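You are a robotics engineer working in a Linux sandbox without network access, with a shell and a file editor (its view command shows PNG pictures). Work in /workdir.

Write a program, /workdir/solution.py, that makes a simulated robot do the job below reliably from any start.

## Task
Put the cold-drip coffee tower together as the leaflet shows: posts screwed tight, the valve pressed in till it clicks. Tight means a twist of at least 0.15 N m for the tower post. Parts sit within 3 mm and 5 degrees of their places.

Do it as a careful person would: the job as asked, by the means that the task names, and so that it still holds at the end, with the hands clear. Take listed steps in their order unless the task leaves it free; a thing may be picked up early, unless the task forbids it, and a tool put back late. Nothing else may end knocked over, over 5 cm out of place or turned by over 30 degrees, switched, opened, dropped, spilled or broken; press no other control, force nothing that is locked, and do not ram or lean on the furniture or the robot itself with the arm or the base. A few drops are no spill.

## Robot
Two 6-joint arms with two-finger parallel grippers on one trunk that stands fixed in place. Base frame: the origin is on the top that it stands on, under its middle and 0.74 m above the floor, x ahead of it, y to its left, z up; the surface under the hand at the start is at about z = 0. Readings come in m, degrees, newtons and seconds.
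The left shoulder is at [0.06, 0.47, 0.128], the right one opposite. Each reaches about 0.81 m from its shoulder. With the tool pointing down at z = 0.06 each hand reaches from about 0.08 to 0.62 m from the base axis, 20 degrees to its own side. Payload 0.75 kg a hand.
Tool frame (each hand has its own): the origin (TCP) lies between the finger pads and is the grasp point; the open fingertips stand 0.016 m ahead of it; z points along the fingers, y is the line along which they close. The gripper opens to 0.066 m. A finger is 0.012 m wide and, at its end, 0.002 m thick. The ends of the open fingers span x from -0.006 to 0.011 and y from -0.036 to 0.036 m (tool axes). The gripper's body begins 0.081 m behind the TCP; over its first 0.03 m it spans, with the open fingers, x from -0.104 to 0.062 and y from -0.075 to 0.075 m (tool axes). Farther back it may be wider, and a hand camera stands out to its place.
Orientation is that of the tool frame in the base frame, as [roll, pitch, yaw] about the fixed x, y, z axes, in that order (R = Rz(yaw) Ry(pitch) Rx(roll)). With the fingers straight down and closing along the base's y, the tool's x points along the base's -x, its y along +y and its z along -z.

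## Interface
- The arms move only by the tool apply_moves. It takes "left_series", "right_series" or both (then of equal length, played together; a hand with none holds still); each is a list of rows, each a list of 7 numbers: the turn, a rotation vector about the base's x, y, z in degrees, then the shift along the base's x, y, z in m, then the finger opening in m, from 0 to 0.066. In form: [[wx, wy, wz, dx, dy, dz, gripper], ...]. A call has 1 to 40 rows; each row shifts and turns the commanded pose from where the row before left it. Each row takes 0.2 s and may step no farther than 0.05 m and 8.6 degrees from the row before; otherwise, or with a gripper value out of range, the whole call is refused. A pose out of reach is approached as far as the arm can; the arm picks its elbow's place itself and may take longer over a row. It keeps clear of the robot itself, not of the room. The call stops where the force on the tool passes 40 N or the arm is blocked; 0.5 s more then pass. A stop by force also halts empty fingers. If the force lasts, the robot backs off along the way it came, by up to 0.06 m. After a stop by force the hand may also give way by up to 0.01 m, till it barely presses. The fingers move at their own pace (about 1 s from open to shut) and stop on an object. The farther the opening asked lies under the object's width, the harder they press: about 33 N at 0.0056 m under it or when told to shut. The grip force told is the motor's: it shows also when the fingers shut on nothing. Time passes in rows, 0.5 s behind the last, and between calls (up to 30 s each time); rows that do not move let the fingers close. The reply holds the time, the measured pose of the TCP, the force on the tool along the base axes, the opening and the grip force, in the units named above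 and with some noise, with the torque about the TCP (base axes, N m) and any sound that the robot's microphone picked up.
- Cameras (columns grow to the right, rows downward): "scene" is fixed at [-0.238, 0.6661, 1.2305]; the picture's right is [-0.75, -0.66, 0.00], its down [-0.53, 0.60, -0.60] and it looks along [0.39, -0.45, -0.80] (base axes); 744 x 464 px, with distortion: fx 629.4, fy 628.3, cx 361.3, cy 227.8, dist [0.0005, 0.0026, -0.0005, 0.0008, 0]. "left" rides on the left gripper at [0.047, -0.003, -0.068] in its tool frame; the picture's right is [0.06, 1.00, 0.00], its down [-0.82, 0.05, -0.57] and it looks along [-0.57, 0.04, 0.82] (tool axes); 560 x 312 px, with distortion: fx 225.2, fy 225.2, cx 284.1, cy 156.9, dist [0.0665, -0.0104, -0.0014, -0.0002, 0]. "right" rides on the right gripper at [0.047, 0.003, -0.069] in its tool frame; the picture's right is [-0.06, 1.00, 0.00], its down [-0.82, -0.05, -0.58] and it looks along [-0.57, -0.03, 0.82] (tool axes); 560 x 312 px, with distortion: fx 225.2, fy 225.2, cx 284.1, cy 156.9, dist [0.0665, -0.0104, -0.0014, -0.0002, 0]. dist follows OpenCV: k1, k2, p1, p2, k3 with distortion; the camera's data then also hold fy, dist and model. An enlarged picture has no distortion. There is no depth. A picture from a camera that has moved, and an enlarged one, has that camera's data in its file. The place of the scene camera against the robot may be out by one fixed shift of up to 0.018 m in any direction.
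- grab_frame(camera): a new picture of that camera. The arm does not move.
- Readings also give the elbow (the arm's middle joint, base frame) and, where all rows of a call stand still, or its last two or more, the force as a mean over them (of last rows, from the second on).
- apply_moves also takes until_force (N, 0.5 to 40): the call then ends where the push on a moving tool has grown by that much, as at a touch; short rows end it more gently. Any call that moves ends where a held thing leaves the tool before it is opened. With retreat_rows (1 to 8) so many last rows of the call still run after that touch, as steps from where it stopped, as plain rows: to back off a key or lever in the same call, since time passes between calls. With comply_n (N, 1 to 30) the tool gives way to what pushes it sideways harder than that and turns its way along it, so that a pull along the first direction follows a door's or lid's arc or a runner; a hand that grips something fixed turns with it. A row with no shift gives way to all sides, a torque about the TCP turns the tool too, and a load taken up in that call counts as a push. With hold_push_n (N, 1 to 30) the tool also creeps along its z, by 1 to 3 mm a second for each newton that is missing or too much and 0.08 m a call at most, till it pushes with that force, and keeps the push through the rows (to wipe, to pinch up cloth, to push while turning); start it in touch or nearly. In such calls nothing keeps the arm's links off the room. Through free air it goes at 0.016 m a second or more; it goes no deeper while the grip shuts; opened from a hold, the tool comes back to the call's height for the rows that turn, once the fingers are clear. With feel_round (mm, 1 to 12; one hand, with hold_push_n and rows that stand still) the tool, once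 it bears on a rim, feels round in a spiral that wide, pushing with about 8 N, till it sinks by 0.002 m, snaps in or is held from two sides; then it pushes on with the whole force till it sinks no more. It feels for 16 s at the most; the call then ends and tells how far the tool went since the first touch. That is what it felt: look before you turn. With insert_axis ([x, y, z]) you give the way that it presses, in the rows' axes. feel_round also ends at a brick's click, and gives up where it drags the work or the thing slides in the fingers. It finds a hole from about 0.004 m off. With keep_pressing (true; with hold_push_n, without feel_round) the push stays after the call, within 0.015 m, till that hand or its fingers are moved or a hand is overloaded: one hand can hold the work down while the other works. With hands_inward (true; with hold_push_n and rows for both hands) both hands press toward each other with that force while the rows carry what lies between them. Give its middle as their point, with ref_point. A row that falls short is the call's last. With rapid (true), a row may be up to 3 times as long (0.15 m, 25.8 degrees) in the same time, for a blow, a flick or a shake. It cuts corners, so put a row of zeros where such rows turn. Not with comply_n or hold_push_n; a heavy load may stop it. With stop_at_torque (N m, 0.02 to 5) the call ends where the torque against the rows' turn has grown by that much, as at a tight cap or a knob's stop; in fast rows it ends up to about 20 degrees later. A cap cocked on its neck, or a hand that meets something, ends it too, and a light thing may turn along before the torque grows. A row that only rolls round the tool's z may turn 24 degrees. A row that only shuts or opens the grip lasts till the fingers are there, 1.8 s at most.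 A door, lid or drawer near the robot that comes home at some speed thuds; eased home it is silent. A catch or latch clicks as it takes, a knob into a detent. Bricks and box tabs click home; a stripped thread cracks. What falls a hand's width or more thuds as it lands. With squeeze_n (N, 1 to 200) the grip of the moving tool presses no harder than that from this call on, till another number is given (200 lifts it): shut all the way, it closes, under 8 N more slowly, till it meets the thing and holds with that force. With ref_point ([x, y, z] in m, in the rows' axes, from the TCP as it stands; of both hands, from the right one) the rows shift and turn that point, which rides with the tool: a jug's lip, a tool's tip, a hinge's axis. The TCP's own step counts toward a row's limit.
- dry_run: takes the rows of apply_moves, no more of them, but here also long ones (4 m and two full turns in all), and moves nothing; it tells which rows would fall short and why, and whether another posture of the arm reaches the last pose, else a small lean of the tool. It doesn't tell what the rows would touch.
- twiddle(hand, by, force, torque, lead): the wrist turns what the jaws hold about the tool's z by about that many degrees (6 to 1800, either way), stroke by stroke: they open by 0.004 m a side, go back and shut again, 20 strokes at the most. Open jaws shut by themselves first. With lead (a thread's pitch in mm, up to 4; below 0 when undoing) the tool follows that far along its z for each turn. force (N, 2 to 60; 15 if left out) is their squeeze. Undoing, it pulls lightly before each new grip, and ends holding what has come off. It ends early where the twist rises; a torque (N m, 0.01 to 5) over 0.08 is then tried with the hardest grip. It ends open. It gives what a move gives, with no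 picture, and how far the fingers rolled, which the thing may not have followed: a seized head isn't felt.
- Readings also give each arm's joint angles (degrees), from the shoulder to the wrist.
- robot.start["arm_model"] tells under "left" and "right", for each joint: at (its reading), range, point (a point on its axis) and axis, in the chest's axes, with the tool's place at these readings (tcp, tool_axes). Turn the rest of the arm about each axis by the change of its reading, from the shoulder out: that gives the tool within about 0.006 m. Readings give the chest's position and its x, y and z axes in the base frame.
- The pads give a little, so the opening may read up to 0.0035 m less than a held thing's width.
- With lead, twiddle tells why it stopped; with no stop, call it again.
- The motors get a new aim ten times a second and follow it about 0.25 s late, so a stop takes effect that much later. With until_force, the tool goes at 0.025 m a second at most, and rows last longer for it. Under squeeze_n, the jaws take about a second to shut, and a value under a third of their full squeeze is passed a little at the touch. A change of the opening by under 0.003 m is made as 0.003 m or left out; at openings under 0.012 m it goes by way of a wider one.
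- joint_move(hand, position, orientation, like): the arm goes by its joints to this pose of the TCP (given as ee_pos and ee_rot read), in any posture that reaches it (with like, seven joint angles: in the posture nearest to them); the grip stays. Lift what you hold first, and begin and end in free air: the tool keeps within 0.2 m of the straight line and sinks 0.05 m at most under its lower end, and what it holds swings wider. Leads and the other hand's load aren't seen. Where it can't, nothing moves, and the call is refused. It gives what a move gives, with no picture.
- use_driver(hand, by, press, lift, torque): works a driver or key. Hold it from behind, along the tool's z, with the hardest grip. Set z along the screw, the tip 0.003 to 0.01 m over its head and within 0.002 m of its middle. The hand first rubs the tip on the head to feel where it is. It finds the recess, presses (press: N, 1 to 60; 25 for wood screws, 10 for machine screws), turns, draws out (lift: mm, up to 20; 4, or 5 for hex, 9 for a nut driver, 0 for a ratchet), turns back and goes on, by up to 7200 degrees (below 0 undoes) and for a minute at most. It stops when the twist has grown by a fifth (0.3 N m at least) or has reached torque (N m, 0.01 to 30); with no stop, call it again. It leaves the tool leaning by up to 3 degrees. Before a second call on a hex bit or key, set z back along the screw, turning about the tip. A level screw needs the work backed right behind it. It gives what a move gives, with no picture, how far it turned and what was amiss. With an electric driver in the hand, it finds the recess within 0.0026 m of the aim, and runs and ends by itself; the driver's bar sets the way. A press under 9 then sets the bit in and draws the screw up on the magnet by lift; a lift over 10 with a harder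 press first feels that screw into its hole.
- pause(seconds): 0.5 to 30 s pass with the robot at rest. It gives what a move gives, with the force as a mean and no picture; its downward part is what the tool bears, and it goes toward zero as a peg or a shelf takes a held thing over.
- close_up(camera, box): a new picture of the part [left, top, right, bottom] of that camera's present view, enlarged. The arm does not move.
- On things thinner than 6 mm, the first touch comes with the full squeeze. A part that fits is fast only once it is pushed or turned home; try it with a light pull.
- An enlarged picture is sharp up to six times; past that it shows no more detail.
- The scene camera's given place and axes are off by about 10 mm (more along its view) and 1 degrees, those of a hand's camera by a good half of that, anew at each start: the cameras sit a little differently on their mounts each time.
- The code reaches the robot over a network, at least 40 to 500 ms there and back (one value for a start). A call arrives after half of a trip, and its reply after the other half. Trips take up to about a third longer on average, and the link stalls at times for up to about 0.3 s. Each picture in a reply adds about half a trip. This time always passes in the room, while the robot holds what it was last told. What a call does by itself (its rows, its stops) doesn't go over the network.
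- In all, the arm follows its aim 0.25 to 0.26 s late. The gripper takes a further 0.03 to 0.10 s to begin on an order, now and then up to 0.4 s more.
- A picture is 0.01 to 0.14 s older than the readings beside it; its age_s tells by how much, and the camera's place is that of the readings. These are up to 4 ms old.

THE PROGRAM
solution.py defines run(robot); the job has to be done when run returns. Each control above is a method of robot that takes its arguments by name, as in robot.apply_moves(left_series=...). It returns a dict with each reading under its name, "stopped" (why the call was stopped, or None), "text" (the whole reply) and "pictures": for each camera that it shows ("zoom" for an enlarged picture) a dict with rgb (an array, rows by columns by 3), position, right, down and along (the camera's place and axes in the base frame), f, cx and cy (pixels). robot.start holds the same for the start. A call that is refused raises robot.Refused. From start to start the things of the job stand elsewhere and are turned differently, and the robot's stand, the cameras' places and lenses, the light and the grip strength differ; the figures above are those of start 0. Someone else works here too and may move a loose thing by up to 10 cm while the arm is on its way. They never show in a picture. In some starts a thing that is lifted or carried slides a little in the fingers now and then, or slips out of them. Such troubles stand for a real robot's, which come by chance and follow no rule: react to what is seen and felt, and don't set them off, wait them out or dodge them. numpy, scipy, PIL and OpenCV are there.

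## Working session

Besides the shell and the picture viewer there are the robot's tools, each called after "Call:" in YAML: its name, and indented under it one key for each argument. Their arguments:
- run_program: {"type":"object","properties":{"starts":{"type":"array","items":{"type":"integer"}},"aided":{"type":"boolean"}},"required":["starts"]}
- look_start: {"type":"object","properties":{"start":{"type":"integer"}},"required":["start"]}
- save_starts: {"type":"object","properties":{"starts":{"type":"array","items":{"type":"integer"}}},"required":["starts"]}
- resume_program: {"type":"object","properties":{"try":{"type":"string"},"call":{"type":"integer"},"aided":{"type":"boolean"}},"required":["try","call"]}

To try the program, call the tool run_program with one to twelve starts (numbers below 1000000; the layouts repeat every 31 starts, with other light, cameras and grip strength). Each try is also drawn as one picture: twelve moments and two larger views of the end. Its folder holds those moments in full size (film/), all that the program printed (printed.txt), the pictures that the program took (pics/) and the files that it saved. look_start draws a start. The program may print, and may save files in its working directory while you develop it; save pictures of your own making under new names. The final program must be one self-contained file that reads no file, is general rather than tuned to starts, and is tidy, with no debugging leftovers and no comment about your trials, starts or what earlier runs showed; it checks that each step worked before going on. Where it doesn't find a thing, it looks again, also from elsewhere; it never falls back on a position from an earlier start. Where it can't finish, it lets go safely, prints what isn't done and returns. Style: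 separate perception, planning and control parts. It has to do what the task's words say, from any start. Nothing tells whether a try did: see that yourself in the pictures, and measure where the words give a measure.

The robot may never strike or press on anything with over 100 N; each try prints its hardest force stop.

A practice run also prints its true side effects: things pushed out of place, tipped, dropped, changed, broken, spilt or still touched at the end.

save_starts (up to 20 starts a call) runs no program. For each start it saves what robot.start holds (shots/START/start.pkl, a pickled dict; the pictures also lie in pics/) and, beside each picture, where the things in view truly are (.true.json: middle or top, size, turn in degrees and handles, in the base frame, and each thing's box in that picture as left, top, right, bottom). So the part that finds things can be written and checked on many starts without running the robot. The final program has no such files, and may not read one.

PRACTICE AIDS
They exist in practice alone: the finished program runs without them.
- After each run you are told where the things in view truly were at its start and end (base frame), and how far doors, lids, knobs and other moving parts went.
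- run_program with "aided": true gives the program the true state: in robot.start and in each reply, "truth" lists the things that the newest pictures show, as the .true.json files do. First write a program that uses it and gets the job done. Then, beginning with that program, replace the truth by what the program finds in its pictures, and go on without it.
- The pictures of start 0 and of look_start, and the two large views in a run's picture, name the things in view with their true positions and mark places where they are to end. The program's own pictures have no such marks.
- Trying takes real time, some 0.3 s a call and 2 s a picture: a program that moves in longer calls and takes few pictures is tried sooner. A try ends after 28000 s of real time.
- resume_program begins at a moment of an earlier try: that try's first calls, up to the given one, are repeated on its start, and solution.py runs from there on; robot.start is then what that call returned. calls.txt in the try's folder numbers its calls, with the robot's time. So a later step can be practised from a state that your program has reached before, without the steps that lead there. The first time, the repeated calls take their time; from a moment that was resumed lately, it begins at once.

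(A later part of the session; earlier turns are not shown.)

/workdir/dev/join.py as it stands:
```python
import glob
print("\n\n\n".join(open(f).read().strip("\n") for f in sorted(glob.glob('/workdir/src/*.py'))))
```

```bash
cd /workdir && cat src/00_head.py src/10_solids.py src/12_parts.py src/14_furniture.py
```

```text
"""Builds the cold-drip coffee tower with two arms.

The file has five parts:
  MODELS      the shapes of the parts and of the robot, and the arm's kinematics
  PERCEPTION  finds and follows the parts in pictures, and calibrates arms and cameras on them
  PLANNING    chooses hands, grasps, viewpoints and paths
  CONTROL     drives the soft arms to where they are wanted
  TASK        the leaflet's steps, each one checked and tried again where it failed

Lengths are in metres and angles in radians; shapes are written down in millimetres.
A pose is a 4 x 4 matrix. A nudge is a small shift and turn of a pose about its own origin.
"""
import functools
import itertools
from dataclasses import dataclass, field

import cv2
import numpy as np
from scipy import linalg, ndimage
from scipy.optimize import linear_sum_assignment
from scipy.sparse import csgraph
from scipy.spatial import ConvexHull
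from scipy.spatial.transform import Rotation

MM = 0.001
DEG = np.pi / 180
X, Y, Z = range(3)
UP = np.array([0.0, 0.0, 1.0])
HANDS = ("left", "right")
OTHER_HAND = {"left": "right", "right": "left"}


class Trouble(Exception):
    """Something did not go as planned; the step may be tried again."""


# ======================================================================================
# MODELS
# ======================================================================================

def shift(x=0.0, y=0.0, z=0.0):
    """The pose (or stack of poses) of a pure shift."""
    pose = np.zeros(np.broadcast(x, y, z).shape + (4, 4)) + np.eye(4)
    pose[..., 0, 3], pose[..., 1, 3], pose[..., 2, 3] = x, y, z
    return pose


def turn(axis, angle):
    """The pose (or stack of poses) of a pure turn about X, Y or Z."""
    i, j = (axis + 1) % 3, (axis + 2) % 3
    pose = np.zeros(np.shape(angle) + (4, 4)) + np.eye(4)
    pose[..., i, i] = pose[..., j, j] = np.cos(angle)
    pose[..., j, i] = np.sin(angle)
    pose[..., i, j] = -np.sin(angle)
    return pose


def frame(rotation, position):
    pose = np.eye(4)
    pose[:3, :3], pose[:3, 3] = rotation, position
    return pose


def inverse(pose):
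    result = np.zeros_like(pose)
    result[..., :3, :3] = np.swapaxes(pose[..., :3, :3], -1, -2)
    result[..., :3, 3:] = -result[..., :3, :3] @ pose[..., :3, 3:]
    result[..., 3, 3] = 1
    return result


def carry(pose, points):
    """Points, given in a pose's axes, in the axes that the pose is given in."""
    return points @ np.swapaxes(pose[..., :3, :3], -1, -2) + pose[..., None, :3, 3]


def nudged(pose, nudge):
    spin = cv2.Rodrigues(np.array(nudge[3:], float))[0]
    return frame(spin @ pose[:3, :3], pose[:3, 3] + nudge[:3])


def nudge_between(start, end, axis_only=False):
    """The nudge from one pose to another; with axis_only, a spin about their z is left out."""
    if axis_only:
        normal = cross_matrix(start[:3, Z]) @ end[:3, Z]
        spin = unit(normal) * np.arctan2(length(normal), start[:3, Z] @ end[:3, Z])
    else:
        spin = cv2.Rodrigues(end[:3, :3] @ start[:3, :3].T)[0].ravel()
    return np.concatenate([end[:3, 3] - start[:3, 3], spin])


def cross_matrix(v):
    return np.array([[0, -v[2], v[1]], [v[2], 0, -v[0]], [-v[1], v[0], 0]])


def length(vectors):
    return np.sqrt(np.sum(np.square(vectors), axis=-1))


def unit(vectors):
    return vectors / np.maximum(length(vectors), 1e-12)[..., None]


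def tilt_of(pose):
    """The angle between a pose's z and straight up."""
    return np.arccos(np.clip(pose[..., Z, Z], -1, 1))


def midpoints(count):
    return (np.arange(count) + 0.5) / count


MATERIALS = TABLE, WALNUT, BRASS, MAPLE, OAK, CLAY, SLATE, BLACK, STEEL, GLASS, PLAIN = range(11)


@dataclass
class Edges:
    """Points on the edges of a shape, as seen from some place."""
    points: np.ndarray
    tangents: np.ndarray
    normals: np.ndarray     # point out of the material
    outline: np.ndarray     # true where the shape ends in the picture, false on its creases

    def __len__(self):
        return len(self.points)

    def only(self, keep):
        return Edges(self.points[keep], self.tangents[keep], self.normals[keep], self.outline[keep])

    @staticmethod
    def joined(pieces):
        pieces = [Edges(*np.zeros((3, 0, 3)), np.zeros(0, bool))] + pieces
        return Edges(*(np.concatenate(column) for column in zip(*(vars(p).values() for p in pieces))))


class Lathe:
    """A turned solid. Its profile runs (radius, height) from the bottom round the outside.

    A third number in a profile point changes the material from there on.
    """

    def __init__(self, material, profile, at=(0, 0), painted=False):
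        self.profile = np.array([point[:2] for point in profile], float) * MM
        self.materials = []
        for point in profile[:-1]:
            material = point[2] if len(point) > 2 else material
            self.materials.append(material)
        self.at = np.array([*at, 0.0]) * MM
        self.painted = painted
        self.steps = np.diff(self.profile, axis=0)
        self.faces = unit(self.steps[:, ::-1] * [1, -1])
        low, high = self.profile[:, 1].min(), self.profile[:, 1].max()
        self.centre = self.at + UP * (low + high) / 2
        self.radius = length(self.profile - [0, (low + high) / 2]).max()

    def edges(self, eye, spacing):
        eye = eye - self.at
        pieces = [self._rim(i, eye, spacing) for i in range(len(self.profile)) if self.profile[i, 0] > 0]
        pieces += [flank for i in range(len(self.steps)) for flank in self._flanks(i, eye, spacing)]
        edges = Edges.joined(pieces)
        edges.points += self.at
        return edges

    def _rim(self, i, eye, spacing):
        radius, height = self.profile[i]
        before, after = max(i - 1, 0), min(i, len(self.steps) - 1)
        angles = 2 * np.pi * midpoints(max(12, int(2 * np.pi * radius / spacing)))
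        out = np.stack([np.cos(angles), np.sin(angles), 0 * angles], axis=1)
        points = radius * out + height * UP
        sides = [self.faces[k, 0] * out + self.faces[k, 1] * UP for k in (before, after)]
        facing = [np.sum(side * (eye - points), axis=1) > 0 for side in sides]
        outline = facing[0] != facing[1]
        sharp = self.faces[before] @ self.faces[after] < 0.55
        marked = self.painted or self.materials[before] != self.materials[after]
        keep = outline | ((sharp or marked) & facing[0])
        return Edges(points, np.cross(UP, out), unit(sides[0] + sides[1]), outline).only(keep)

    def _flanks(self, i, eye, spacing):
        (radius, height), (outward, upward) = self.profile[i], self.faces[i]
        if outward < 0.2:
            return
        cosine = (radius - upward / outward * (eye[Z] - height)) / max(length(eye[:2]), 1e-9)
        count = round(length(self.steps[i]) / spacing)
        if abs(cosine) >= 1 or count == 0:
            return
        along = self.profile[i] + midpoints(count)[:, None] * self.steps[i]
        for side in (1, -1):
            angle = np.arctan2(eye[Y], eye[X]) + side * np.arccos(cosine)
            plane = np.array([[np.cos(angle), np.sin(angle), 0], UP])
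            yield Edges(along @ plane, np.tile(unit(self.steps[i]) @ plane, (count, 1)),
                        np.tile(self.faces[i] @ plane, (count, 1)), np.full(count, True))

    def hit(self, origins, rays):
        """How far along each ray the surface is met first, and the material there."""
        o, d = (origins - self.at).T[:, :, None], rays.T[:, :, None]
        (r0, z0), (dr, dz) = self.profile[:-1].T, self.steps.T
        flat = np.abs(dz) < 1e-9
        with np.errstate(all="ignore"):
            slope = np.where(flat, 0, dr / dz)
            radius, growth = r0 + slope * (o[Z] - z0), slope * d[Z]
            a = d[X] ** 2 + d[Y] ** 2 - growth ** 2
            b = o[X] * d[X] + o[Y] * d[Y] - radius * growth
            root = np.sqrt(b * b - a * (o[X] ** 2 + o[Y] ** 2 - radius ** 2))
            reach = np.where(flat, (z0 - o[Z]) / d[Z], np.stack([(-b - root) / a, (-b + root) / a]))
            share = np.where(flat, (np.hypot(o[X] + reach * d[X], o[Y] + reach * d[Y]) - r0) / dr,
                             (o[Z] + reach * d[Z] - z0) / dz)
            reach = np.where((reach > 0) & (share >= 0) & (share <= 1), reach, np.inf).min(axis=0)
        return reach.min(axis=1), np.take(self.materials, reach.argmin(axis=1))

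    def distance(self, points):
        """The distance of each point from the surface, below zero inside."""
        points = points - self.at
        r = np.hypot(points[:, :1], points[:, 1:2]) - self.profile[:-1, 0]
        z = points[:, 2:] - self.profile[:-1, 1]
        dr, dz = self.steps.T
        share = np.clip((r * dr + z * dz) / (dr * dr + dz * dz), 0, 1)
        gap = np.hypot(r - share * dr, z - share * dz).min(axis=1)
        crossings = ((z < 0) != (z < dz)) & ((r * dz - z * dr) * dz < 0)
        return np.where(crossings.sum(axis=1) % 2, -gap, gap)

    def skin(self, spacing):
        """Points spread over the surface."""
        rings = []
        for start, step in zip(self.profile, self.steps):
            for radius, height in np.linspace(start, start + step, int(length(step) / spacing) + 1, False):
                angles = 2 * np.pi * midpoints(int(2 * np.pi * radius / spacing) + 3)
                rings.append(np.stack([radius * np.cos(angles), radius * np.sin(angles), height + 0 * angles], 1))
        return np.vstack(rings) + self.at


class Hull:
    """A convex solid round the given corners. Edges count only up to `rounded` from a corner."""

    def __init__(self, material, corners, rounded=0.0, painted=False):
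        self.corners = np.array(corners, float) * MM
        self.materials, self.rounded, self.painted = [material], rounded * MM, painted
        hull = ConvexHull(self.corners)
        self.planes = np.unique(hull.equations.round(7), axis=0)
        self.triangles = self.corners[hull.simplices]
        self.creases = []
        for a, neighbours in enumerate(hull.neighbors):
            for k, b in enumerate(neighbours):
                sides = hull.equations[[a, b], :3]
                if a < b and sides[0] @ sides[1] < 0.999:
                    self.creases.append((*self.corners[np.delete(hull.simplices[a], k)], sides))
        self.centre = (self.corners.min(axis=0) + self.corners.max(axis=0)) / 2
        self.radius = length(self.corners - self.centre).max()

    def edges(self, eye, spacing):
        pieces = []
        for start, end, sides in self.creases:
            facing = sides @ (eye - start) > 0
            span = length(end - start) - 2 * self.rounded
            count = round(span / spacing)
            if count > 0 and (facing.sum() == 1 or (facing.all() and sides[0] @ sides[1] < 0.55)):
                tangent = unit(end - start)
                points = start + (self.rounded + span * midpoints(count))[:, None] * tangent
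                pieces.append(Edges(points, np.tile(tangent, (count, 1)), np.tile(unit(sides.sum(axis=0)), (count, 1)),
                                    np.full(count, not facing.all())))
        return Edges.joined(pieces)

    def hit(self, origins, rays):
        height = origins @ self.planes[:, :3].T + self.planes[:, 3]
        rate = rays @ self.planes[:, :3].T
        rate[rate == 0] = 1e-15
        reach = -height / rate
        enter = np.where(rate < 0, reach, 0).max(axis=1).clip(0)
        leave = np.where(rate > 0, reach, np.inf).min(axis=1)
        return np.where(enter < leave, enter, np.inf), np.full(len(rays), self.materials[0])

    def distance(self, points):
        return (points @ self.planes[:, :3].T + self.planes[:, 3]).max(axis=1)

    def skin(self, spacing):
        points = [self.corners]
        for a, b, c in self.triangles:
            count = int(max(length(b - a), length(c - b), length(a - c)) / spacing) + 1
            i, j = np.triu_indices(count + 1)
            points.append(a + np.outer(j / count, b - a) + np.outer(i / count, c - b))
        points = np.vstack(points)
        _, spaced = np.unique(np.round(points / spacing), axis=0, return_index=True)
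        return points[np.union1d(np.arange(len(self.corners)), spaced)]


def prism(material, outline, heights, **options):
    return Hull(material, [(x, y, z) for x, y in outline for z in heights], **options)


def box(material, xs, ys, zs, **options):
    return prism(material, list(itertools.product(xs, ys)), zs, **options)


def spot(material, radius, height, at=(0, 0)):
    """A round patch painted on a level face: an inlay, or the mouth of a hole."""
    return Lathe(material, [(radius, height), (0, height)], at, painted=True)


class Shape:
    """A rigid thing made of solids. Its origin is on its underside; round shapes turn about z."""

    def __init__(self, name, solids, colour=None):
        self.name, self.solids = name, solids
        self.colour = solids[0].materials[0] if colour is None else colour
        self.bulk = [solid for solid in solids if not solid.painted]
        self.round = len(solids) == 1 and isinstance(solids[0], Lathe)
        self.clear = self.colour == GLASS
        self.skin = np.vstack([solid.skin(max(7 * MM, solid.radius / 10)) for solid in self.bulk])
        self.coloured = np.vstack([solid.skin(solid.radius / 2) for solid in solids
                                   if set(solid.materials) != {PLAIN}] or [self.skin])
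        self.centre = (self.skin.min(axis=0) + self.skin.max(axis=0)) / 2 * ([0, 0, 1] if self.round else 1)
        self.radius = length(self.skin - self.centre).max()
        self.height = self.skin[:, Z].max()

    def edges(self, eye, spacing):
        """The edges that the shape itself does not hide from the eye."""
        pieces = []
        for solid in self.solids:
            edges = solid.edges(eye, spacing)
            for other in self.bulk:
                if other is not solid and not solid.painted:
                    edges = edges.only(other.distance(edges.points) > 0.1 * MM)
            pieces.append(edges)
        edges = Edges.joined(pieces)
        lifted = edges.points + 0.3 * MM * edges.normals
        return edges.only(self.hit(lifted, eye - lifted)[0] > 1)

    def hit(self, origins, rays):
        origins = np.broadcast_to(origins, rays.shape)
        reach, materials = np.full(len(rays), np.inf), np.full(len(rays), -1)
        directions = unit(rays)
        for solid in self.solids:
            offset = solid.centre - origins
            ahead = np.maximum(np.sum(offset * directions, axis=1), 0)
            near = np.flatnonzero(np.sum(offset * offset, axis=1) - ahead ** 2 <= solid.radius ** 2)
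            if len(near):
                found, material = solid.hit(origins[near], rays[near])
                first = found < reach[near]
                reach[near[first]], materials[near[first]] = found[first], material[first]
        return reach, materials

    def distance(self, points):
        return np.min([solid.distance(points) for solid in self.bulk], axis=0)


STUDS = [(-72, 0), (72, 0), (0, 62)]
THREAD = 4 * 2 * np.pi      # 5 mm of an M8 thread


def shelf(name, wood, middle):
    body = [(sx * x, sy * y) for x, y in ((35, 28), (88, 18)) for sx in (-1, 1) for sy in (-1, 1)]
    return Shape(name, [prism(wood, body, (0, 12), rounded=5), box(wood, (-16, 16), (28, 78), (0, 12), rounded=5),
                        *middle, *(spot(PLAIN, 4.6, 12.02, at) for at in STUDS)])


def bowl(name, material, hollow):
    return Shape(name, [Lathe(material, [(0, 0), (21.3, 0), (22.8, 1.5), (22.8, 7), (29, 7), (29, 20), *hollow])])


BASE = Shape("base", [
    box(SLATE, (-95, 95), (-53, 80), (0, 24), rounded=4),
    Lathe(BRASS, [(42, 24), (45, 24), (45, 30), (42, 30), (42, 24)]),
    *(Lathe(WALNUT, [(0, 24), (11, 24), (11, 124), (4, 124, BRASS), (4, 145), (3, 146), (0, 146)], at) for at in STUDS)])
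CARAFE = Shape("carafe", [Lathe(GLASS, [(0, 0), (41, 0), (41, 36), (27, 54), (27, 72), (25, 72), (25, 53),
                                        (39, 35), (39, 3), (0, 3)])])
FUNNEL = bowl("funnel", BLACK, [(4.5, 12.8), (4.5, 1), (0, 1)])
DARK_SHELF = shelf("dark shelf", WALNUT, [spot(PLAIN, 20, 12.02)])
POST = Shape("post", [Lathe(BRASS, [(0, 0), (11, 0), (11, 14, WALNUT), (11, 88), (4, 88, BRASS), (4, 99),
                                    (3, 100), (0, 100)])], WALNUT)
CUP = Shape("cup", [Lathe(GLASS, [(0, 0), (17.5, 0), (19, 1.5), (19, 18), (27, 18), (27, 74), (25, 74),
                                  (25, 21.5), (17, 21.5), (17, 3), (0, 3)])])
STONE = Shape("filter stone", [Lathe(CLAY, [(0, 0), (23, 0), (23, 5), (3, 5, PLAIN), (3, 29), (6, 29, STEEL),
                                            (6, 43), (0, 43)])])
DISH = bowl("sprinkler dish", STEEL, [(0, 12)])
PALE_SHELF = shelf("pale shelf", MAPLE, [spot(BRASS, 27, 12.02), spot(PLAIN, 12.8, 12.04)])
VALVE = Shape("valve", [Lathe(BRASS, [(0, 0), (2, 0), (5, 8), (5, 12), (11.3, 12), (12.5, 13.2), (12.5, 24), (24, 24),
                                      (24, 40), (16.8, 40), (16.8, 29), (0, 29)])])
FLASK = Shape("flask", [Lathe(GLASS, [(0, 0), (14.3, 0), (15.8, 1.5), (15.8, 10), (38, 10), (38, 50), (35, 56), (27, 64),
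                                      (27, 80), (25, 80), (25, 63), (33, 55), (36, 49), (36, 13), (13.5, 13),
                                      (13.5, 3), (0, 3)])])
LID = Shape("lid", [Lathe(WALNUT, [(0, 0), (21.3, 0), (22.8, 1.5), (22.8, 8), (28, 8), (28, 13), (9, 13, BRASS),
                                   (9, 25.7), (7.7, 27), (0, 27)])])




def printed(material, xs, heights, layer):
    """A patch on the leaflet's leaning face."""
    corners = [(x, -97 + 0.574 * z - lift, z) for x in xs for z in heights for lift in (0.1 * layer, 0)]
    return Hull(material, corners, painted=True)


LEAFLET = Shape("leaflet", [
    Hull(PLAIN, [(x, y, z) for x in (-210, 210) for y, z in ((-97, 0), (55, 265), (58, 263), (-93, 0))]),
    printed(BLACK, (92, 190), (14, 73), 1), printed(MAPLE, (96, 186), (25, 49), 2),
    printed(PLAIN, (121, 161), (14, 73), 3)], BLACK)
RACK = Shape("rack", [box(OAK, (-130, 130), (-57, 57), (0, 4)),
                      *(box(OAK, (x - 23, x + 23), (y - 4.5, y + 4.5), (4, 12))
                        for x, y in ((102, 0), (43, -46), (43, 46), (-40, 0), (-97, -46), (-97, 46)))])
BLOCK = Shape("block", [box(OAK, (-30, 30), (-85, 85), (0, 26)),
                        spot(PLAIN, 17, 26.02, (0, 50)), spot(PLAIN, 13.5, 26.02, (0, -50))])
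WORK_AREA = np.array([[-0.04, -0.56], [0.74, 0.54]])
```

```bash
cd /workdir && cat src/50_room.py src/52_views.py src/54_grasps.py
```

```text
# ======================================================================================
# PLANNING
# ======================================================================================

USABLE_RANGE = np.array([[-150, 150], [-80, 64], [30, 168], [-150, 150], [13, 121], [-167, 167]]) * DEG
FOLDED = np.array([[0, -35, 110, 0, 70, 0], [0, -52, 150, 0, 45, 0], [0, -20, 135, 0, 35, 0]]) * DEG
RAISED = np.array([[0, -35, 85, 0, 70, 0], [0, -10, 60, 0, 85, 0]]) * DEG


def strain(q):
    """How awkward postures are: zero well inside the joints' ranges, infinite outside them."""
    margin = np.minimum(q - USABLE_RANGE[:, 0], USABLE_RANGE[:, 1] - q)
    cost = np.sum(np.maximum(1 - margin / (15 * DEG), 0) ** 2, axis=-1)
    return np.where(np.all(margin > 0, axis=-1), cost, np.inf)


def at_waist(q, waist):
    return np.append(waist, q[1:])


@functools.lru_cache(maxsize=512)
def probes(solid, spacing):
    return solid.skin(spacing)


class Room:
    """All that one arm, and what it holds, has to keep clear of."""
    FAR = 0.04
    MARGINS = np.array([15, 15, 15, 15, 15, 7, 1.5, 5, 0]) * MM     # as in `arm_shapes`, then the load

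    def __init__(self, world, hand, but=(), other_arm=None):
        self.flaws, self.hand = world.flaws[hand], hand
        other = OTHER_HAND[hand]
        links = world.links(other) if other_arm is None else world.flaws[other].links(other_arm)
        items = FIXTURES + [(LINKS[0], world.links(hand)[0])] + arm_shapes(links, world.link.opening(other))
        items += [(thing.shape, world.pose(thing)) for thing in world.placed()
                  if thing.bearer != hand and thing not in but]
        self.solids = [(solid, inverse(pose)) for shape, pose in items for solid in shape.bulk]
        skins = [carry(pose, probes(solid, solid.radius / 3)) for shape, pose in items for solid in shape.bulk]
        self.low = np.array([skin.min(axis=0) for skin in skins])
        self.high = np.array([skin.max(axis=0) for skin in skins])

    def clearance(self, q, opening, load=None):
        """For each posture, the room to spare toward things and toward the table.

        The load is a shape and its pose in the tool's axes.
        """
        links = self.flaws.links(q)
        shapes = arm_shapes(links, opening) + ([(load[0], links[-1] @ load[1])] if load else [])
        moving = [(solid, poses, margin) for (shape, poses), margin in zip(shapes, self.MARGINS) for solid in shape.bulk]
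        things, table = np.full((2, len(q)), self.FAR)
        for solid, poses, margin in moving[3:]:
            points = probes(solid, max(5 * MM, 1.3 * margin, solid.radius / 12))
            table = np.minimum(table, (poses[:, Z, :3] @ points.T + poses[:, Z, 3:]).min(axis=1) - margin)
            centres = carry(poses, solid.centre[None])
            apart = length(np.maximum(np.maximum(self.low - centres, centres - self.high), 0)) - solid.radius - margin
            for k in np.argsort(apart.min(axis=0)):
                rows = np.flatnonzero((apart[:, k] < things) & (things > -5 * MM))
                if len(rows):
                    things[rows] = np.minimum(things[rows], self._gap(k, poses[rows], points, margin + things[rows]) - margin)
        return things, table

    def _gap(self, k, poses, points, of_interest):
        solid, to_solid = self.solids[k]
        spots = carry(poses, points)
        outside = np.maximum(self.low[k] - spots, spots - self.high[k]).max(axis=2)
        near = outside < np.maximum(of_interest, 0)[:, None]
        gaps = np.full(near.shape, np.inf)
        gaps[near] = np.maximum(solid.distance(carry(to_solid, spots[near])), outside[near])
        return gaps.min(axis=1)

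    def cost(self, tools, opening, roomy=12 * MM):
        """How poor each tool pose is to be at: infinite where it is out of reach or collides."""
        q = self.flaws.readings(tools)
        cost = strain(q)
        rows = np.flatnonzero(np.isfinite(cost))
        if len(rows):
            things, table = self.clearance(q[rows], opening)
            cost[rows] += np.where(np.minimum(things, table) > 0, 2 * np.maximum(1 - things / roomy, 0) ** 2, np.inf)
        return cost


def travel_between(a, b):
    return length((a - b) * [0.5, 0.5, 0.4, 0.15, 0.2, 0.08])


def waypoints(room, start, goal):
    """Postures that a path may go through: above and behind its ends, folded up, and some at random."""
    tools = room.flaws.links(np.array([start, goal]))[-1]
    poses = [shift(z=height) @ tools for height in (0.04, 0.08, 0.13, 0.19, 0.26)]
    poses += [tools @ shift(z=-distance) for distance in (0.05, 0.11)]
    lifted = room.flaws.readings(np.concatenate(poses))
    shoulder_back = [end - np.eye(6)[SHOULDER] * angle * DEG for end in (start, goal) for angle in (10, 22, 36)]
    folded = np.array([posture + np.array([1, 0, 0, 0, 0, 1]) * (start + share * (goal - start))
                       for posture in (FOLDED[0], *RAISED) for share in (0, 0.5, 1)])
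    random = np.random.default_rng(0)
    nodes = np.vstack([lifted, shoulder_back, folded])
    nodes = nodes[np.isfinite(strain(nodes))]
    nodes = np.vstack([nodes, random.choice(nodes, 30) + random.normal(0, 12 * DEG, (30, 6))])
    return np.vstack([start, goal, nodes[np.isfinite(strain(nodes))]])


def route(room, start, goal, opening, load, margin):
    """A short path of postures that keeps the margin, or near its ends as much as there is there."""
    ends = room.flaws.links(np.array([start, goal]))[-1]
    at_ends = np.minimum(*room.clearance(np.array([start, goal]), opening, load)) - 1.5 * MM

    def spare(q):
        tools = room.flaws.links(q)[-1]
        away = length(tools[:, None, :3, 3] - ends[:, :3, 3]) + 0.1 * length(tools[:, None, :3, X] - ends[:, :3, X])
        needed = np.minimum(np.min(at_ends + 0.12 * np.maximum(away - 0.03, 0), axis=1), margin)
        return np.minimum(*room.clearance(q, opening, load)) - needed

    nodes = waypoints(room, start, goal)
    nodes = nodes[spare(nodes) >= 0]
    lengths = travel_between(nodes[:, None], nodes) + 0.03
    free = set()
    for _ in range(250):
        _, before = csgraph.dijkstra(lengths, indices=0, return_predecessors=True)
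        path = [1]
        while path[0] > 0:
            path.insert(0, before[path[0]])
        if path[0] < 0:
            break
        for a, b in zip(path, path[1:]):
            if (a, b) not in free:
                q = np.linspace(nodes[a], nodes[b], int(lengths[a, b] / 0.014) + 2)
                if spare(q[::4]).min() < 0 or spare(q).min() < 0:
                    lengths[a, b] = lengths[b, a] = np.inf
                    break
                free.add((a, b))
        else:
            return nodes[path[1:]]
    raise Trouble(f"the {room.hand} arm has no free path")
EYE = shift(0.047, 0, -0.068) @ turn(Y, -21 * DEG)      # looks just past the fingertips


def bearing(hand, point):
    x, y = point[:2] - SHOULDERS[hand][:2]
    return np.arctan2(y, x)


def viewpoint(room, target, distance, blockers, seen_from=(), headroom=25 * MM):
    """A posture from which the hand's camera has a free view of the target, unlike the postures given."""
    choices = itertools.product((-50, -25, 0, 25, 50), (35, 50, 65, 80), (-55, 0, 55), (1, 1.25))
    aside, elevation, roll, farther = np.array(list(choices)).T
    eyes = (shift(*target) @ turn(Z, bearing(room.hand, target) + aside * DEG) @ turn(Y, (90 + elevation) * DEG)
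            @ turn(Z, roll * DEG) @ shift(z=-distance * farther))
    q = room.flaws.readings(eyes @ inverse(EYE))
    cost = strain(q) + 3 * (farther - 1) + ((elevation - 58) / 30) ** 2 + 0.002 * (np.abs(aside) + np.abs(roll))
    for earlier in seen_from:
        cost += 3 * np.exp(-np.nan_to_num(length((q - earlier) * [2, 1, 1, 1, 1, 0.6]) / (45 * DEG)) ** 2)
    for k in np.flatnonzero(np.isfinite(cost)):
        around = target + 0.025 * np.array([[0, 0, 0], [1, 0, 0], [-1, 0, 0], [0, 1, 0], [0, -1, 0]]) - eyes[k, :3, 3]
        cost[k] += 4 * hidden(around, [(shape, shift(*-eyes[k, :3, 3]) @ pose) for shape, pose in blockers]).mean()
    for k in np.argsort(cost)[:np.isfinite(cost).sum()]:
        things, table = room.clearance(q[k:k + 1], FULLY_OPEN)
        if things[0] >= headroom and table[0] >= Room.FAR:
            return q[k]
    return None


def parking(hand, eye, points, weights):
    """Folded postures, those first in which the arm hides least of the points from the eye."""
    outward = 1 if hand == "left" else -1
    postures = np.array([at_waist(q, outward * waist * DEG) for q in FOLDED[1:] for waist in range(-15, 121, 15)])
    joints = np.stack([link_poses(hand, postures)[k][:, :3, 3] for k in (SHOULDER, ELBOW, WRIST_PITCH, -1)], axis=1)
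    spine = np.linspace(joints[:, :-1], joints[:, 1:], 6, axis=1).reshape(len(postures), -1, 3) - eye
    missed_by = np.sum(spine ** 2, axis=2)[..., None] - (spine @ unit(points - eye).T) ** 2
    covered = (missed_by < 0.055 ** 2).any(axis=1) @ weights / weights.sum()
    return postures[np.argsort(covered + 0.005 * np.abs(postures[:, WAIST]))]
@dataclass(frozen=True)
class Pinch:
    """A place at which a part can be taken, in millimetres; the fingertips go `reach` past it."""
    height: float
    width: float
    reach: float = 5
    at: tuple = (0, 0)
    yaws: tuple = tuple(range(0, 360, 15))
    cost: float = 0.0
    on_pad: float = 2       # where along the tool's x the pads meet the part


SHELF_PINCHES = [Pinch(8, 56, 4, (-26, 0), (0, 180), 0.2), Pinch(8, 56, 4, (26, 0), (0, 180), 0.2),
                 Pinch(8, 32, 4, (0, 43), (90, 270)), Pinch(8, 32, 4, (0, 62), (90, 270), 0.7)]
PINCHES = {
    CARAFE: [Pinch(64, 54, 6)],
    FUNNEL: [Pinch(14, 58)],
    DARK_SHELF: SHELF_PINCHES,
    POST: [Pinch(74, 22, 8, on_pad=0), Pinch(50, 22, 8, cost=1.5, on_pad=0)],
    CUP: [Pinch(64, 54, 7), Pinch(40, 54, 7, cost=1.5)],
    STONE: [Pinch(38.5, 12, 4)],
    DISH: [Pinch(14, 58)],
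    PALE_SHELF: SHELF_PINCHES,
    VALVE: [Pinch(33, 48)],
    FLASK: [Pinch(73, 54)],
    LID: [Pinch(22.5, 18, 4), Pinch(10.5, 56, 3, cost=2)],
}
STANDOFF = 45 * MM


@dataclass(frozen=True)
class Grasp:
    """A way to hold a part: the tool leans about the line between the pads, away from the part's axis."""
    pinch: Pinch
    lean: float
    yaw: float

    @property
    def width(self):
        return self.pinch.width * MM

    @property
    def opening(self):
        return min(self.width + 14 * MM, FULLY_OPEN)

    @property
    def release(self):
        return self.width + 6 * MM

    @property
    def point(self):
        return np.array([*self.pinch.at, self.pinch.height]) * MM

    def tool(self):
        """The tool's pose in the part's axes."""
        return (shift(*self.point) @ turn(Z, self.yaw * DEG) @ turn(Y, (180 - self.lean) * DEG)
                @ shift(-self.pinch.on_pad * MM, 0, self.pinch.reach * MM - FINGERTIP))


@functools.cache
def grasps_of(shape):
    """All the grasps that the open hand can come to, along its own axis, without touching the part."""
    grasps = []
    for pinch, lean in itertools.product(PINCHES[shape], range(-170, 181, 10)):
        for yaws in [pinch.yaws] if shape.round else [(yaw,) for yaw in pinch.yaws]:
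            grasp = Grasp(pinch, lean, yaws[0])
            hand = np.vstack([part.skin for part in (GRIPPER_BODY, *fingers(grasp.opening))])
            hand = np.vstack([hand - back * UP for back in (0, 0.015, 0.03)])
            if shape.distance(carry(grasp.tool, hand[length(hand) < 0.15])).min() > 2 * MM:
                grasps += [Grasp(pinch, lean, yaw) for yaw in yaws]
    return grasps


def levelled(shape, pose):
    """A round part's pose, spun about its axis so that its y is level."""
    if not shape.round or abs(pose[Z, Z]) > 0.995:
        return pose
    return pose @ turn(Z, np.arctan2(pose[Z, Y], pose[Z, X]))


def way_costs(room, tools, opening, taking):
    """The cost of working at each tool pose and of rising from it; in taking, also of coming along its axis."""
    slant = np.arccos(np.clip(-tools[:, Z, Z], -1, 1))
    costs = np.where(slant < 75 * DEG, (slant / (40 * DEG)) ** 2, np.inf)
    ways = [(tools, 1), (shift(z=0.03) @ tools, 0.3)]
    if taking:
        costs[np.abs(tools[:, Z, Y]) > 0.3] = np.inf
        ways += [(tools @ shift(z=-back), 0.15) for back in (STANDOFF, STANDOFF / 2)]
    for way, weight in ways:
        rows = np.flatnonzero(np.isfinite(costs))
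        costs[rows] += weight * room.cost(way[rows], opening)
    return costs


def grasp_costs(room, shape, pose, taking):
    """The cost of each of a shape's grasps, for taking it from this pose or for putting it there."""
    costs = []
    for pinch, grasps in itertools.groupby(grasps_of(shape), lambda grasp: grasp.pinch):
        grasps = list(grasps)
        tools = pose @ np.array([grasp.tool for grasp in grasps])
        costs.append(pinch.cost / 2 + way_costs(room, tools, grasps[0].opening if taking else grasps[0].release, taking))
    return np.concatenate(costs)


def best_of_like(shape, costs):
    """For each grasp, the least cost among those that hold the part alike; more if there is little choice."""
    if not shape.round:
        return costs
    alike = costs.reshape(-1, len(Pinch.yaws))
    return np.repeat(alike.min(axis=1) + 2 / np.maximum(np.isfinite(alike).sum(axis=1), 1) ** 2, len(Pinch.yaws))


@dataclass(frozen=True)
class Seat:
    """Where a part belongs: a pose on its support, into which it goes by `depth`."""
    support: object
    local: np.ndarray
    depth: float
    drops: tuple = (0.0,)       # the heights from which it may be let go
    twist: float = 0.0          # how far it is turned clockwise before it is let go
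    slack: float = 3.5 * MM     # how far above it the part may come to rest

    def pose(self, world):
        return world.pose(self.support) @ self.local


DROP_COST = 150


def seating_costs(room, shape, pose, seat):
    """The cost of each of a shape's grasps, for putting it on the seat, which is at this pose."""
    costs = [np.mean([grasp_costs(room, shape, shift(z=drop) @ pose @ turn(Z, -twist), False)
                      for twist in {0, seat.twist}], axis=0) + DROP_COST * drop for drop in seat.drops]
    return best_of_like(shape, np.min(costs, axis=0))


def placements(room, thing, grasp, pose, seat):
    """The poses, best first, at which a held thing can be let go on the seat, spun any way that is alike."""
    spins = np.arange(0, 360 if thing.shape.round else 1, 10) * DEG
    goals = np.concatenate([shift(z=drop) @ pose @ turn(Z, spins) for drop in seat.drops])
    tools = [goals @ turn(Z, -twist) @ inverse(thing.local) for twist in {0, seat.twist}]
    costs = sum(way_costs(room, way, grasp.release, False) for way in tools)
    costs += DROP_COST * np.repeat(seat.drops, len(spins))
    costs[~(np.ptp(room.flaws.readings(np.array(tools)), axis=0).max(axis=1) < np.pi)] = np.inf
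    return goals[np.argsort(costs)[:np.isfinite(costs).sum()]]


@dataclass(frozen=True)
class Stroke:
    """A way to turn a standing post: come to it by `entry`, change to `grasp`, and swing about the post."""
    entry: Grasp
    grasp: Grasp
    back: float         # how far it can swing counterclockwise from the grasp's yaw
    sweep: float        # and then clockwise
    cost: float


TURNING_PINCHES = [PINCHES[POST][0], PINCHES[POST][1], Pinch(26, 22, 8, on_pad=0)]


def best_stroke(room, pose):
    """The stroke that gets most turning done. The pose of the post must not be spun."""
    yaw = bearing(room.hand, pose[:3, 3]) / DEG
    entries = [Grasp(TURNING_PINCHES[0], lean, yaw) for lean in range(0, 70, 10)]
    costs = way_costs(room, pose @ np.array([entry.tool for entry in entries]), entries[0].opening, True)
    entry, spins = entries[costs.argmin()], np.arange(-165, 166, 5) * DEG
    strokes = [Stroke(entry, entry, 0, 0, np.inf)]
    for pinch, lean in itertools.product(TURNING_PINCHES, (0, 15, 25, 35, 45, 55)):
        grasp = Grasp(pinch, lean, yaw)
        if (lean > 0 and pinch is TURNING_PINCHES[-1]) or strokes[-1].sweep > 1.5 * np.pi:
            continue
        tools = pose @ turn(Z, spins) @ grasp.tool
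        steady = np.append(np.abs(np.diff(room.flaws.readings(tools), axis=0)).max(axis=1) < 15 * DEG, True)
        runs, _ = ndimage.label(np.isfinite(room.cost(tools, grasp.opening)) & steady)
        free = spins[(runs == runs[len(spins) // 2]) & (runs > 0)]
        if len(free) > 6:
            cost = costs.min() + 2 * np.pi / np.ptp(free) + lean / 40 + pinch.cost / 10
            strokes.append(Stroke(entry, grasp, free.max(), np.ptp(free), cost))
    return min(strokes, key=lambda stroke: stroke.cost)


def best_poke(room, point):
    """The cost and the tool pose for pressing down on a point with the shut fingers."""
    lean, aside = np.array(list(itertools.product(range(0, 70, 10), range(-45, 46, 15)))).T * DEG
    tools = (shift(*point) @ turn(Z, bearing(room.hand, point) + aside) @ turn(Y, np.pi - lean)
             @ shift(-3 * MM, 0, -FINGERTIP))
    costs = way_costs(room, shift(z=7 * MM) @ tools, 0, False) + 0.1 * np.abs(aside)
    return costs.min(), tools[costs.argmin()]
```

```bash
cd /workdir && cat dev/hook.py dev/mk.sh dev/env.py dev/sh.py; ls runs | tail -8; tail -30 runs/021_start0/log.txt
```

```text
# ---------------- development hook (not part of the final program)
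import pickle,time,io,os,traceback,sys
np.set_printoptions(precision=1,suppress=True,linewidth=200)
_T0=time.time(); _LOG=open('log.txt','w'); _S=dict(calls=0,clock=0,truth={},shots=0,world=None,rec=[],tcall=0,pics={})
def log(*a): print(f"[{_S['calls']} {_S['clock']:.0f}s {time.time()-_T0:.0f}]",*a,file=_LOG,flush=True)
_N={'coffee tower base':BASE,'coffee carafe':CARAFE,'carafe funnel':FUNNEL,'dark tower shelf':DARK_SHELF,'pale tower shelf':PALE_SHELF,'grounds cup':CUP,'filter stone':STONE,'sprinkler dish':DISH,'water flask':FLASK,'flask lid':LID,'tower post':POST,'drip valve':VALVE}
_call=Link.call
def _c(self,control,**k):
    t=time.time(); _S['calls']+=1
    r=_call(self,control,**k); _S['tcall']+=time.time()-t
    _S['clock']=r.get('clock',_S['clock'])
    if r.get('truth'): _S['truth']=r['truth']
    extra=[l for l in r['text'].split('\n') if l and not l.startswith(('clock','left','right','chest'))] if control!='close_up' else []
    if r['stopped'] or extra: log('   REPLY',control,r['stopped'],extra)
    return r
Link.call=_c
_cmd=Arm.command
def _cm(self,aims,**o):
    try: _cmd(self,aims,**o)
    finally:
        r=self.link.reading; h=self.hand
        _S['rec'].append(dict(call=_S['calls'],hand=h,aim=self.aim.copy(),q=self.q.copy(),sides=self.sides.copy(),rows=len(aims),grip=self.grip,opening=self.opening,force=r[h+'_force'],torque=r[h+'_ft_torque'],gf=r[h+'_grasp_force'],corr=self.lag.correction.copy()))
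Arm.command=_cm
def _terr(w,t):
    c=carry(w.pose(t),t.shape.centre[None])[0]; e=[(length(c-u['centre']),u) for u in _S['truth'] if _N.get(u['name']) is t.shape]
    if not e: return ''
    u=min(e,key=lambda x:x[0])[1]; return f"err{(c-u['centre'])*1000} tilt {tilt_of(w.pose(t))/DEG:.1f}/{u['tilt']}"
_ms=match_shape
def match_shape(*a):
    m=_ms(*a); _S['match']=m; _S['args']=a; return m
_ob=World._observe
def _o(self,shot,thing):
    _S['match']=None; _S['misfit']=None; v=_ob(self,shot,thing); m=_S['match']
    if m is not None and shot.n in _S['pics']:
        a=_S['args']; _S['pics'][shot.n]['obs'].append(dict(shape=a[1].name,guess=a[2],spread=a[3],blockers=[(s.name,T) for s,T in a[4]],pose=m.pose,verdict=v,held=thing.bearer in HANDS,support=m.support))
    if m is not None: shot.__dict__.setdefault('notes',[]).append((thing.shape,m.pose,v,f"{thing.shape.name[:6]}:{ {True:'Y',False:'N',None:'?'}[v]} {m.support:.2f}/{m.share:.2f}"+(f"/{_S['misfit']:.0f}" if _S['misfit'] is not None else '')))
    return v
World._observe=_o
_add=Estimate.add
def _a(self,s,limit):
    r=_add(self,s,limit); _S['misfit']=s.misfit; return r
Estimate.add=_a
def _draw(w,shot):
    notes=shot.__dict__.get('notes',[]); v=shot.view; k=1 if v.size[0]>700 else 1.5
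    im=cv2.resize(v.rgb[:,:,::-1],None,fx=k,fy=k,interpolation=cv2.INTER_CUBIC)
    for s,T,ok,_ in notes:
        e,_=visible_edges(v,s,T,[],6)
        for u in v.project(carry(T,e.points)): cv2.circle(im,tuple(int(round(a*8)) for a in (u+.5)*k-.5),6,{True:(0,255,0),False:(0,0,255),None:(255,0,255)}[ok],-1,cv2.LINE_AA,3)
    cv2.imwrite(f"v{shot.n:03d}_{shot.name}.jpg",im)
_sh=World._shot
def _s(self,name,pic):
    s=_sh(self,name,pic); s.n=_S['calls']; _S['world']=self
    _S['pics'][s.n]=dict(name=name,pic={**pic,'rgb':cv2.imencode('.png',pic['rgb'])[1]},white=s.view.white,reading={k:v for k,v in self.link.reading.items() if k!='pictures'},truth=_S['truth'],obs=[])
    return s
World._shot=_s
_rv=World.review
def _r(self,shot,first=()):
    n=len(shot.__dict__.get('notes',[])); t=time.time(); v=_rv(self,shot,first)
    log('   shot',shot.name,f'f{shot.view.focal:.0f} {time.time()-t:.1f}s',', '.join(x[3] for x in shot.__dict__.get('notes',[])[n:]),'|',*[_terr(self,t) for t in list(first)[:1]]); _draw(self,shot); return v
World.review=_r
_of=World.observe_fingers
def _f(self,shot):
    _S['misfit']=None; v=_of(self,shot); m=_S['match']; log('   fingers',v,m and round(m.support,2),_S['misfit'] and round(_S['misfit'])); return v
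World.observe_fingers=_f
def _wrap(cls,name,after=None,before=None):
    f=getattr(cls,name)
    def g(self,*a,**k):
        if before: before(self,*a,**k)
        r=f(self,*a,**k)
        if after: after(self,r,*a,**k)
        return r
    setattr(cls,name,g)
def _things(w):
    for t in w.things: log('     ',t.shape.name,carry(w.pose(t),t.shape.centre[None])[0]*1000 if w.root(t).known else 'LOST',_terr(w,t) if w.root(t).known else '')
_wrap(World,'find',lambda w,r,*a,**k:log('find; lost:',[t.shape.name for t in w.lost()]))
_wrap(World,'disown',before=lambda w,t:log('DISOWN',t.shape.name))
def _tb(): return [(*t['centre'][:2],t['yaw']) for t in _S['truth'] if t['name']=='coffee tower base']
def _gl(h,r,tool,speed=0,free=True):
    e=nudge_between(tool,h.tool); R=h.world.link.reading; log('      glide','' if free else 'touch',e[:3]*1000,e[3:]/DEG,'F',R[h.name+'_force'],'T',R[h.name+'_ft_torque'],'z %.1f'%(h.tool[2,3]*1000))
_wrap(Hand,'glide',_gl)
_wrap(Hand,'travel',lambda h,r,q,*a:log('      travel',h.name,q/DEG,'err',(tool_pose(h.name,h.arm.q)-tool_pose(h.name,q))[:3,3]*1000))
_wrap(Hand,'take',lambda h,r,t,g:log('  taken, opening',h.arm.opening),lambda h,t,g:log('  take',h.name,t.shape.name,g.pinch.height,g.pinch.at,'lean',g.lean,'yaw',g.yaw))
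def _ins(h,r,*a):
    e=nudge_between(inverse(h.grasp.tool)@shift(*h.grasp.point),h.held.local@shift(*h.grasp.point),h.held.shape.round); log('  in hand',e[:3]*1000,e[3:]/DEG)
_wrap(Hand,'inspect',_ins)
_wrap(Hand,'lower',lambda h,r,g,*a:log('  lowered to %.1f'%(h.height_over(g)*1000)))
_wrap(Hand,'swing',lambda h,r,ax,a:log('      swing %.0f twist %.3f'%(a/DEG,h.arm.twist),'base',_tb(),'F',h.world.link.reading[h.name+'_force'],'off',(inverse(ax)@h.tool@shift(z=.008))[:3,3]*1000))
_wrap(Hand,'screw',before=lambda h,p,k,*a:log('  screw',h.name,'entry',k.entry.lean,'pinch',k.grasp.pinch.height,'lean',k.grasp.lean,'back %.0f sweep %.0f'%(k.back/DEG,k.sweep/DEG)))
_wrap(Hand,'press',before=lambda h,t,p,T:log('  press',h.name,'slant %.0f'%(180-tilt_of(T)/DEG)))
_wrap(Builder,'screw',before=lambda b,t:save_state(b,'screw'))
_wrap(Builder,'press',before=lambda b,t:save_state(b,'press'))
_wrap(Arm,'set_grip',lambda a,r,o,**k:log('      grip',round(o*1000,1),'->',a.opening*1000,a.link.reading[a.hand+'_grasp_force']))
class _P(pickle.Pickler):
    def persistent_id(s,o):
        if isinstance(o,Link): return 'link'
        if isinstance(o,(type,Shape)):
            for k,v in globals().items():
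                if v is o and (isinstance(o,Shape) or o.__module__==Link.__module__): return k
def save_state(b,tag):
    buf=io.BytesIO(); _P(buf).dump(b); open(f"state_{_S['calls']}.pkl",'wb').write(buf.getvalue()); log('STATE',tag)
def load_state(path,link):
    class U(pickle.Unpickler):
        def persistent_load(s,k): return link if k=='link' else globals()[k]
    _S['calls']=int(path.split('_')[-1][:-4]); return U(io.BytesIO(path_bytes(path))).load()
def path_bytes(p): return open(p,'rb').read()
def _sv(b,r):
    w=b.world; _S['truth']=w.link.robot.start.get('truth',[]); _things(w)
    for h in HANDS: log(h,'offsets',w.flaws[h].offsets.value/DEG,'foot',w.flaws[h].foot.unknown.value*1000,'cam',w.cameras[h].unknown.value*1000)
_wrap(Builder,'survey',_sv)
_wrap(Builder,'install',before=lambda b,step:save_state(b,f'step {STEPS.index(step)} {step.shape.name}'))
_run=run
def run(robot):
    try: (globals().get('dev_run') or _run)(robot)
    except Exception: log(traceback.format_exc()); print(traceback.format_exc()[-700:])
    finally:
        pickle.dump(_S['rec'],open('rec.pkl','wb')); pickle.dump(_S['pics'],open('pics.pkl','wb')); print(f"real {time.time()-_T0:.0f}s, in calls {_S['tcall']:.0f}s, calls {_S['calls']}, cwd {os.getcwd()}")
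#!/bin/bash
# mk.sh [extra dev files...] : development build; mk.sh final : clean build
cd /workdir
if [ "$1" = final ]; then python3 dev/join.py > solution.py; else (python3 dev/join.py; cat dev/hook.py "$@") > solution.py; fi
python3 -m py_compile solution.py && wc -l solution.py
import os; os.environ["OMP_NUM_THREADS"]=os.environ["OPENBLAS_NUM_THREADS"]="1"
import sys,pickle,glob,time,os
for _f in sorted(glob.glob('/workdir/src/*.py')): exec(compile(open(_f).read(),_f,'exec'))
np.set_printoptions(precision=2,suppress=True,linewidth=170)
NAMES={'coffee tower base':BASE,'coffee carafe':CARAFE,'carafe funnel':FUNNEL,'dark tower shelf':DARK_SHELF,'pale tower shelf':PALE_SHELF,'grounds cup':CUP,'filter stone':STONE,'sprinkler dish':DISH,'water flask':FLASK,'flask lid':LID,'tower post':POST,'drip valve':VALVE}
def truth_pose(t):
    s=NAMES[t['name']]; return shift(*t['centre'])@turn(Z,t['yaw']*DEG)@shift(*-s.centre)
def cam_pose(c):
    U,_,V=np.linalg.svd(np.stack([c['right'],c['down'],c['along']],1)); return frame(U@V,c['position'])
def overlay(view,items,k=2,blockers=(),gap=4):
    im=cv2.resize(view.rgb[:,:,::-1],None,fx=k,fy=k,interpolation=cv2.INTER_CUBIC) if k!=1 else view.rgb[:,:,::-1].copy()
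    for it in items:
        s,T=it[:2]; col=it[2] if len(it)>2 else (255,0,255)
        e,_=visible_edges(view,s,T,[b for b in blockers if b[1] is not T],gap/k)
        for u in view.project(carry(T,e.points)): cv2.circle(im,tuple(int(round(a*8)) for a in (u+.5)*k-.5),7,col,-1,cv2.LINE_AA,3)
    return im
def sheet(ims,cols,path='/workdir/tmp/a.png',w=None):
    if w: ims=[cv2.resize(i,(w,int(i.shape[0]*w/i.shape[1])),interpolation=cv2.INTER_AREA) for i in ims]
    H=max(i.shape[0] for i in ims); W=max(i.shape[1] for i in ims); ims=[np.pad(i,((0,H-i.shape[0]),(0,W-i.shape[1]),(0,0))) for i in ims]; ims+=[ims[0]*0]*(-len(ims)%cols)
    cv2.imwrite(path,np.vstack([np.hstack(ims[i:i+cols]) for i in range(0,len(ims),cols)]))
def label(im,t,y=14):
    cv2.putText(im,str(t),(3,y),cv2.FONT_HERSHEY_SIMPLEX,0.5,(0,0,0),3,cv2.LINE_AA); cv2.putText(im,str(t),(3,y),cv2.FONT_HERSHEY_SIMPLEX,0.5,(0,255,255),1,cv2.LINE_AA); return im
SURVEYS=sorted(glob.glob('/workdir/runs/01[01]_start*'),key=lambda r:int(r.split('start')[1]))
def zooms(run):
    L=pickle.load(open(f'/workdir/runs/{run}/log.pkl','rb')); out=[]; last=None
    for tag,r,cmd in L:
        if 'clock' in r: last=r
        if 'zoom' in r['pictures']: out.append(dict(tag=tag,pic=r['pictures']['zoom'],reading=last,truth=r.get('truth')))
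    return out
def bright(rgb,g=0.55): return (255*(rgb/255.)**g).astype(np.uint8)
def tool_of(reading,hand): return frame(Rotation.from_euler('xyz',reading[hand+'_ee_rot'],degrees=True).as_matrix(),reading[hand+'_ee_pos'])
def survey(n):
    r=[r for r in SURVEYS if r.endswith('start%d'%n)][0]; return r,pickle.load(open(r+'/log.pkl','rb'))
FLAT=np.full((64**3,len(MATERIALS)),76,np.uint8)
def survey_views(n):
    r,d=survey(n); b=pickle.load(open('/workdir/tmp/boot2.pkl','rb'))[r]
    vs=[View(mosaic([l['pic'] for l in d['log'] if l['tag']=='tile']))]+[View(l['pic']) for l in d['log'] if l['camera']!='scene']
    usual={}
    for v,(h,C,B) in zip(vs,b['views']): v.cam=C; v.hand=h; v.balance(C,usual.get(h,v.white)); usual[h]=v.white
    return vs,d,b
SHAPES={s.name:s for s in [*NAMES.values(),LEAFLET,RACK,BLOCK,TRUNK,ARM_FOOT,*LINKS,GRIPPER_BODY,*fingers(.066)]}; SHAPES['x']=finger_roots(66.)
STARTS=[0,2,4,5,6,8,10,11,16]
def crop(v,s,g,W=270):
    u=v.project(carry(g,s.skin)); c=(u.min(0)+u.max(0))/2; r=np.ptp(u,axis=0).max()*.62; k=W/(2*r); M=np.array([[k,0,-k*(c[0]-r)],[0,k,-k*(c[1]-r)]])
    return View(dict(rgb=cv2.warpAffine(v.rgb,M,(W,W),flags=cv2.INTER_CUBIC),f=v.focal*k,cx=k*v.centre[0]+M[0,2],cy=k*v.centre[1]+M[1,2]))
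def rundir(r): return sorted(glob.glob(f'/workdir/runs/{r}*'))[0]
def load_state(path,link=None):
    class U(pickle.Unpickler):
        def persistent_load(s,k): return link if k=='link' else globals()[k]
    return U(open(path,'rb')).load()
def load_pics(r):
    P=pickle.load(open(rundir(r)+'/pics.pkl','rb'))
    for p in P.values(): p['pic']['rgb']=cv2.imdecode(p['pic']['rgb'],1)
    return P
def view_of(p):
    v=View(p['pic']); v.white=p['white']; return v
def blockers_of(p,o):
    ops=[p['reading'][h+'_gripper_width'] for h in HANDS if True]; out=[]; k={'fingers':0,'finger roots':0}
    for n,T in o['blockers']:
        if n in k: out.append((fingers(ops[k[n]])[n!='fingers'],T)); k[n]+=1
        else: out.append((SHAPES[n],T))
    return out
import sys,glob,cv2,numpy as np
run=sorted(glob.glob(f'/workdir/runs/{sys.argv[1]}*'))[0]; cols=int(sys.argv[2]); ims=[]
for a in sys.argv[3:]:
    raw=a.endswith('r'); n=int(a.rstrip('r'))
    f=glob.glob(f'{run}/v{n:03d}_*.jpg')[0]; im=cv2.imread(f); w=1500//cols
    im=cv2.resize(im,(w,int(im.shape[0]*w/im.shape[1])),interpolation=cv2.INTER_AREA); cv2.putText(im,a,(4,16),0,.55,(0,255,255),2); ims.append(im)
H=max(i.shape[0] for i in ims); ims=[np.pad(i,((0,H-i.shape[0]),(0,0),(0,0))) for i in ims]; ims+=[ims[0]*0]*(-len(ims)%cols)
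cv2.imwrite('/workdir/tmp/a.png',np.vstack([np.hstack(ims[i:i+cols]) for i in range(0,len(ims),cols)]))
016_start0
017_start0
018_start0
019_start0
019_start13
020_start0
021_start0
021_start13
[42 118s 91]       grip 0 -> 52.1 32.6
[42 118s 91]   taken, opening 0.0521
[43 120s 93]       glide  [ 0.   0.4 -4.1] [-0.  -0.1 -0.2] F [-5.8, -12.3, -4.3] T [0.13, -0.05, 0.04] z 109.3
[44 120s 94]    shot right f314 0.1s carafe:Y 0.73/0.94/0, valve:Y 0.98/0.29/2 | err[ 1.2 -5.9  0.4] tilt 0.4/0
[44 120s 94]   in hand [ 0.   0.2 -0.4] [0.2 0.3 0. ]
[45 128s 101]       travel right [ 68.5  19.2  63.3   2.6 108.4  12.1] err [-0.1 -0.7 -2. ]
[46 128s 102]    shot right f312 0.2s carafe:N 0.43/0.93, base:Y 0.68/0.81/4 | err[ 0.9 -3.7  0.9] tilt 1.0/0
[46 128s 102] Traceback (most recent call last):
  File "solution.py", line 2493, in run
    try: (globals().get('dev_run') or _run)(robot)
         ~~~~~~~~~~~~~~~~~~~~~~~~~~~~~~~~~~^^^^^^^
  File "solution.py", line 2380, in run
    builder.install(step)
    ~~~~~~~~~~~~~~~^^^^^^
  File "solution.py", line 2449, in g
    r=f(self,*a,**k)
  File "solution.py", line 2367, in install
    thing = self.place(step)
  File "solution.py", line 2339, in place
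    hand.insert(seat, hand.bring(seat, self.overhead()))
    ~~~~~~~~~~~^^^^^^^^^^^^^^^^^^^^^^^^^^^^^^^^^^^^^^^^^
  File "solution.py", line 2147, in insert
    self.inspect()
    ~~~~~~~~~~~~^^
  File "solution.py", line 2449, in g
    r=f(self,*a,**k)
  File "solution.py", line 2109, in inspect
    raise Trouble(f"the {thing.shape.name} can't be made out in the hand")
<run_path>.Trouble: the carafe can't be made out in the hand
```

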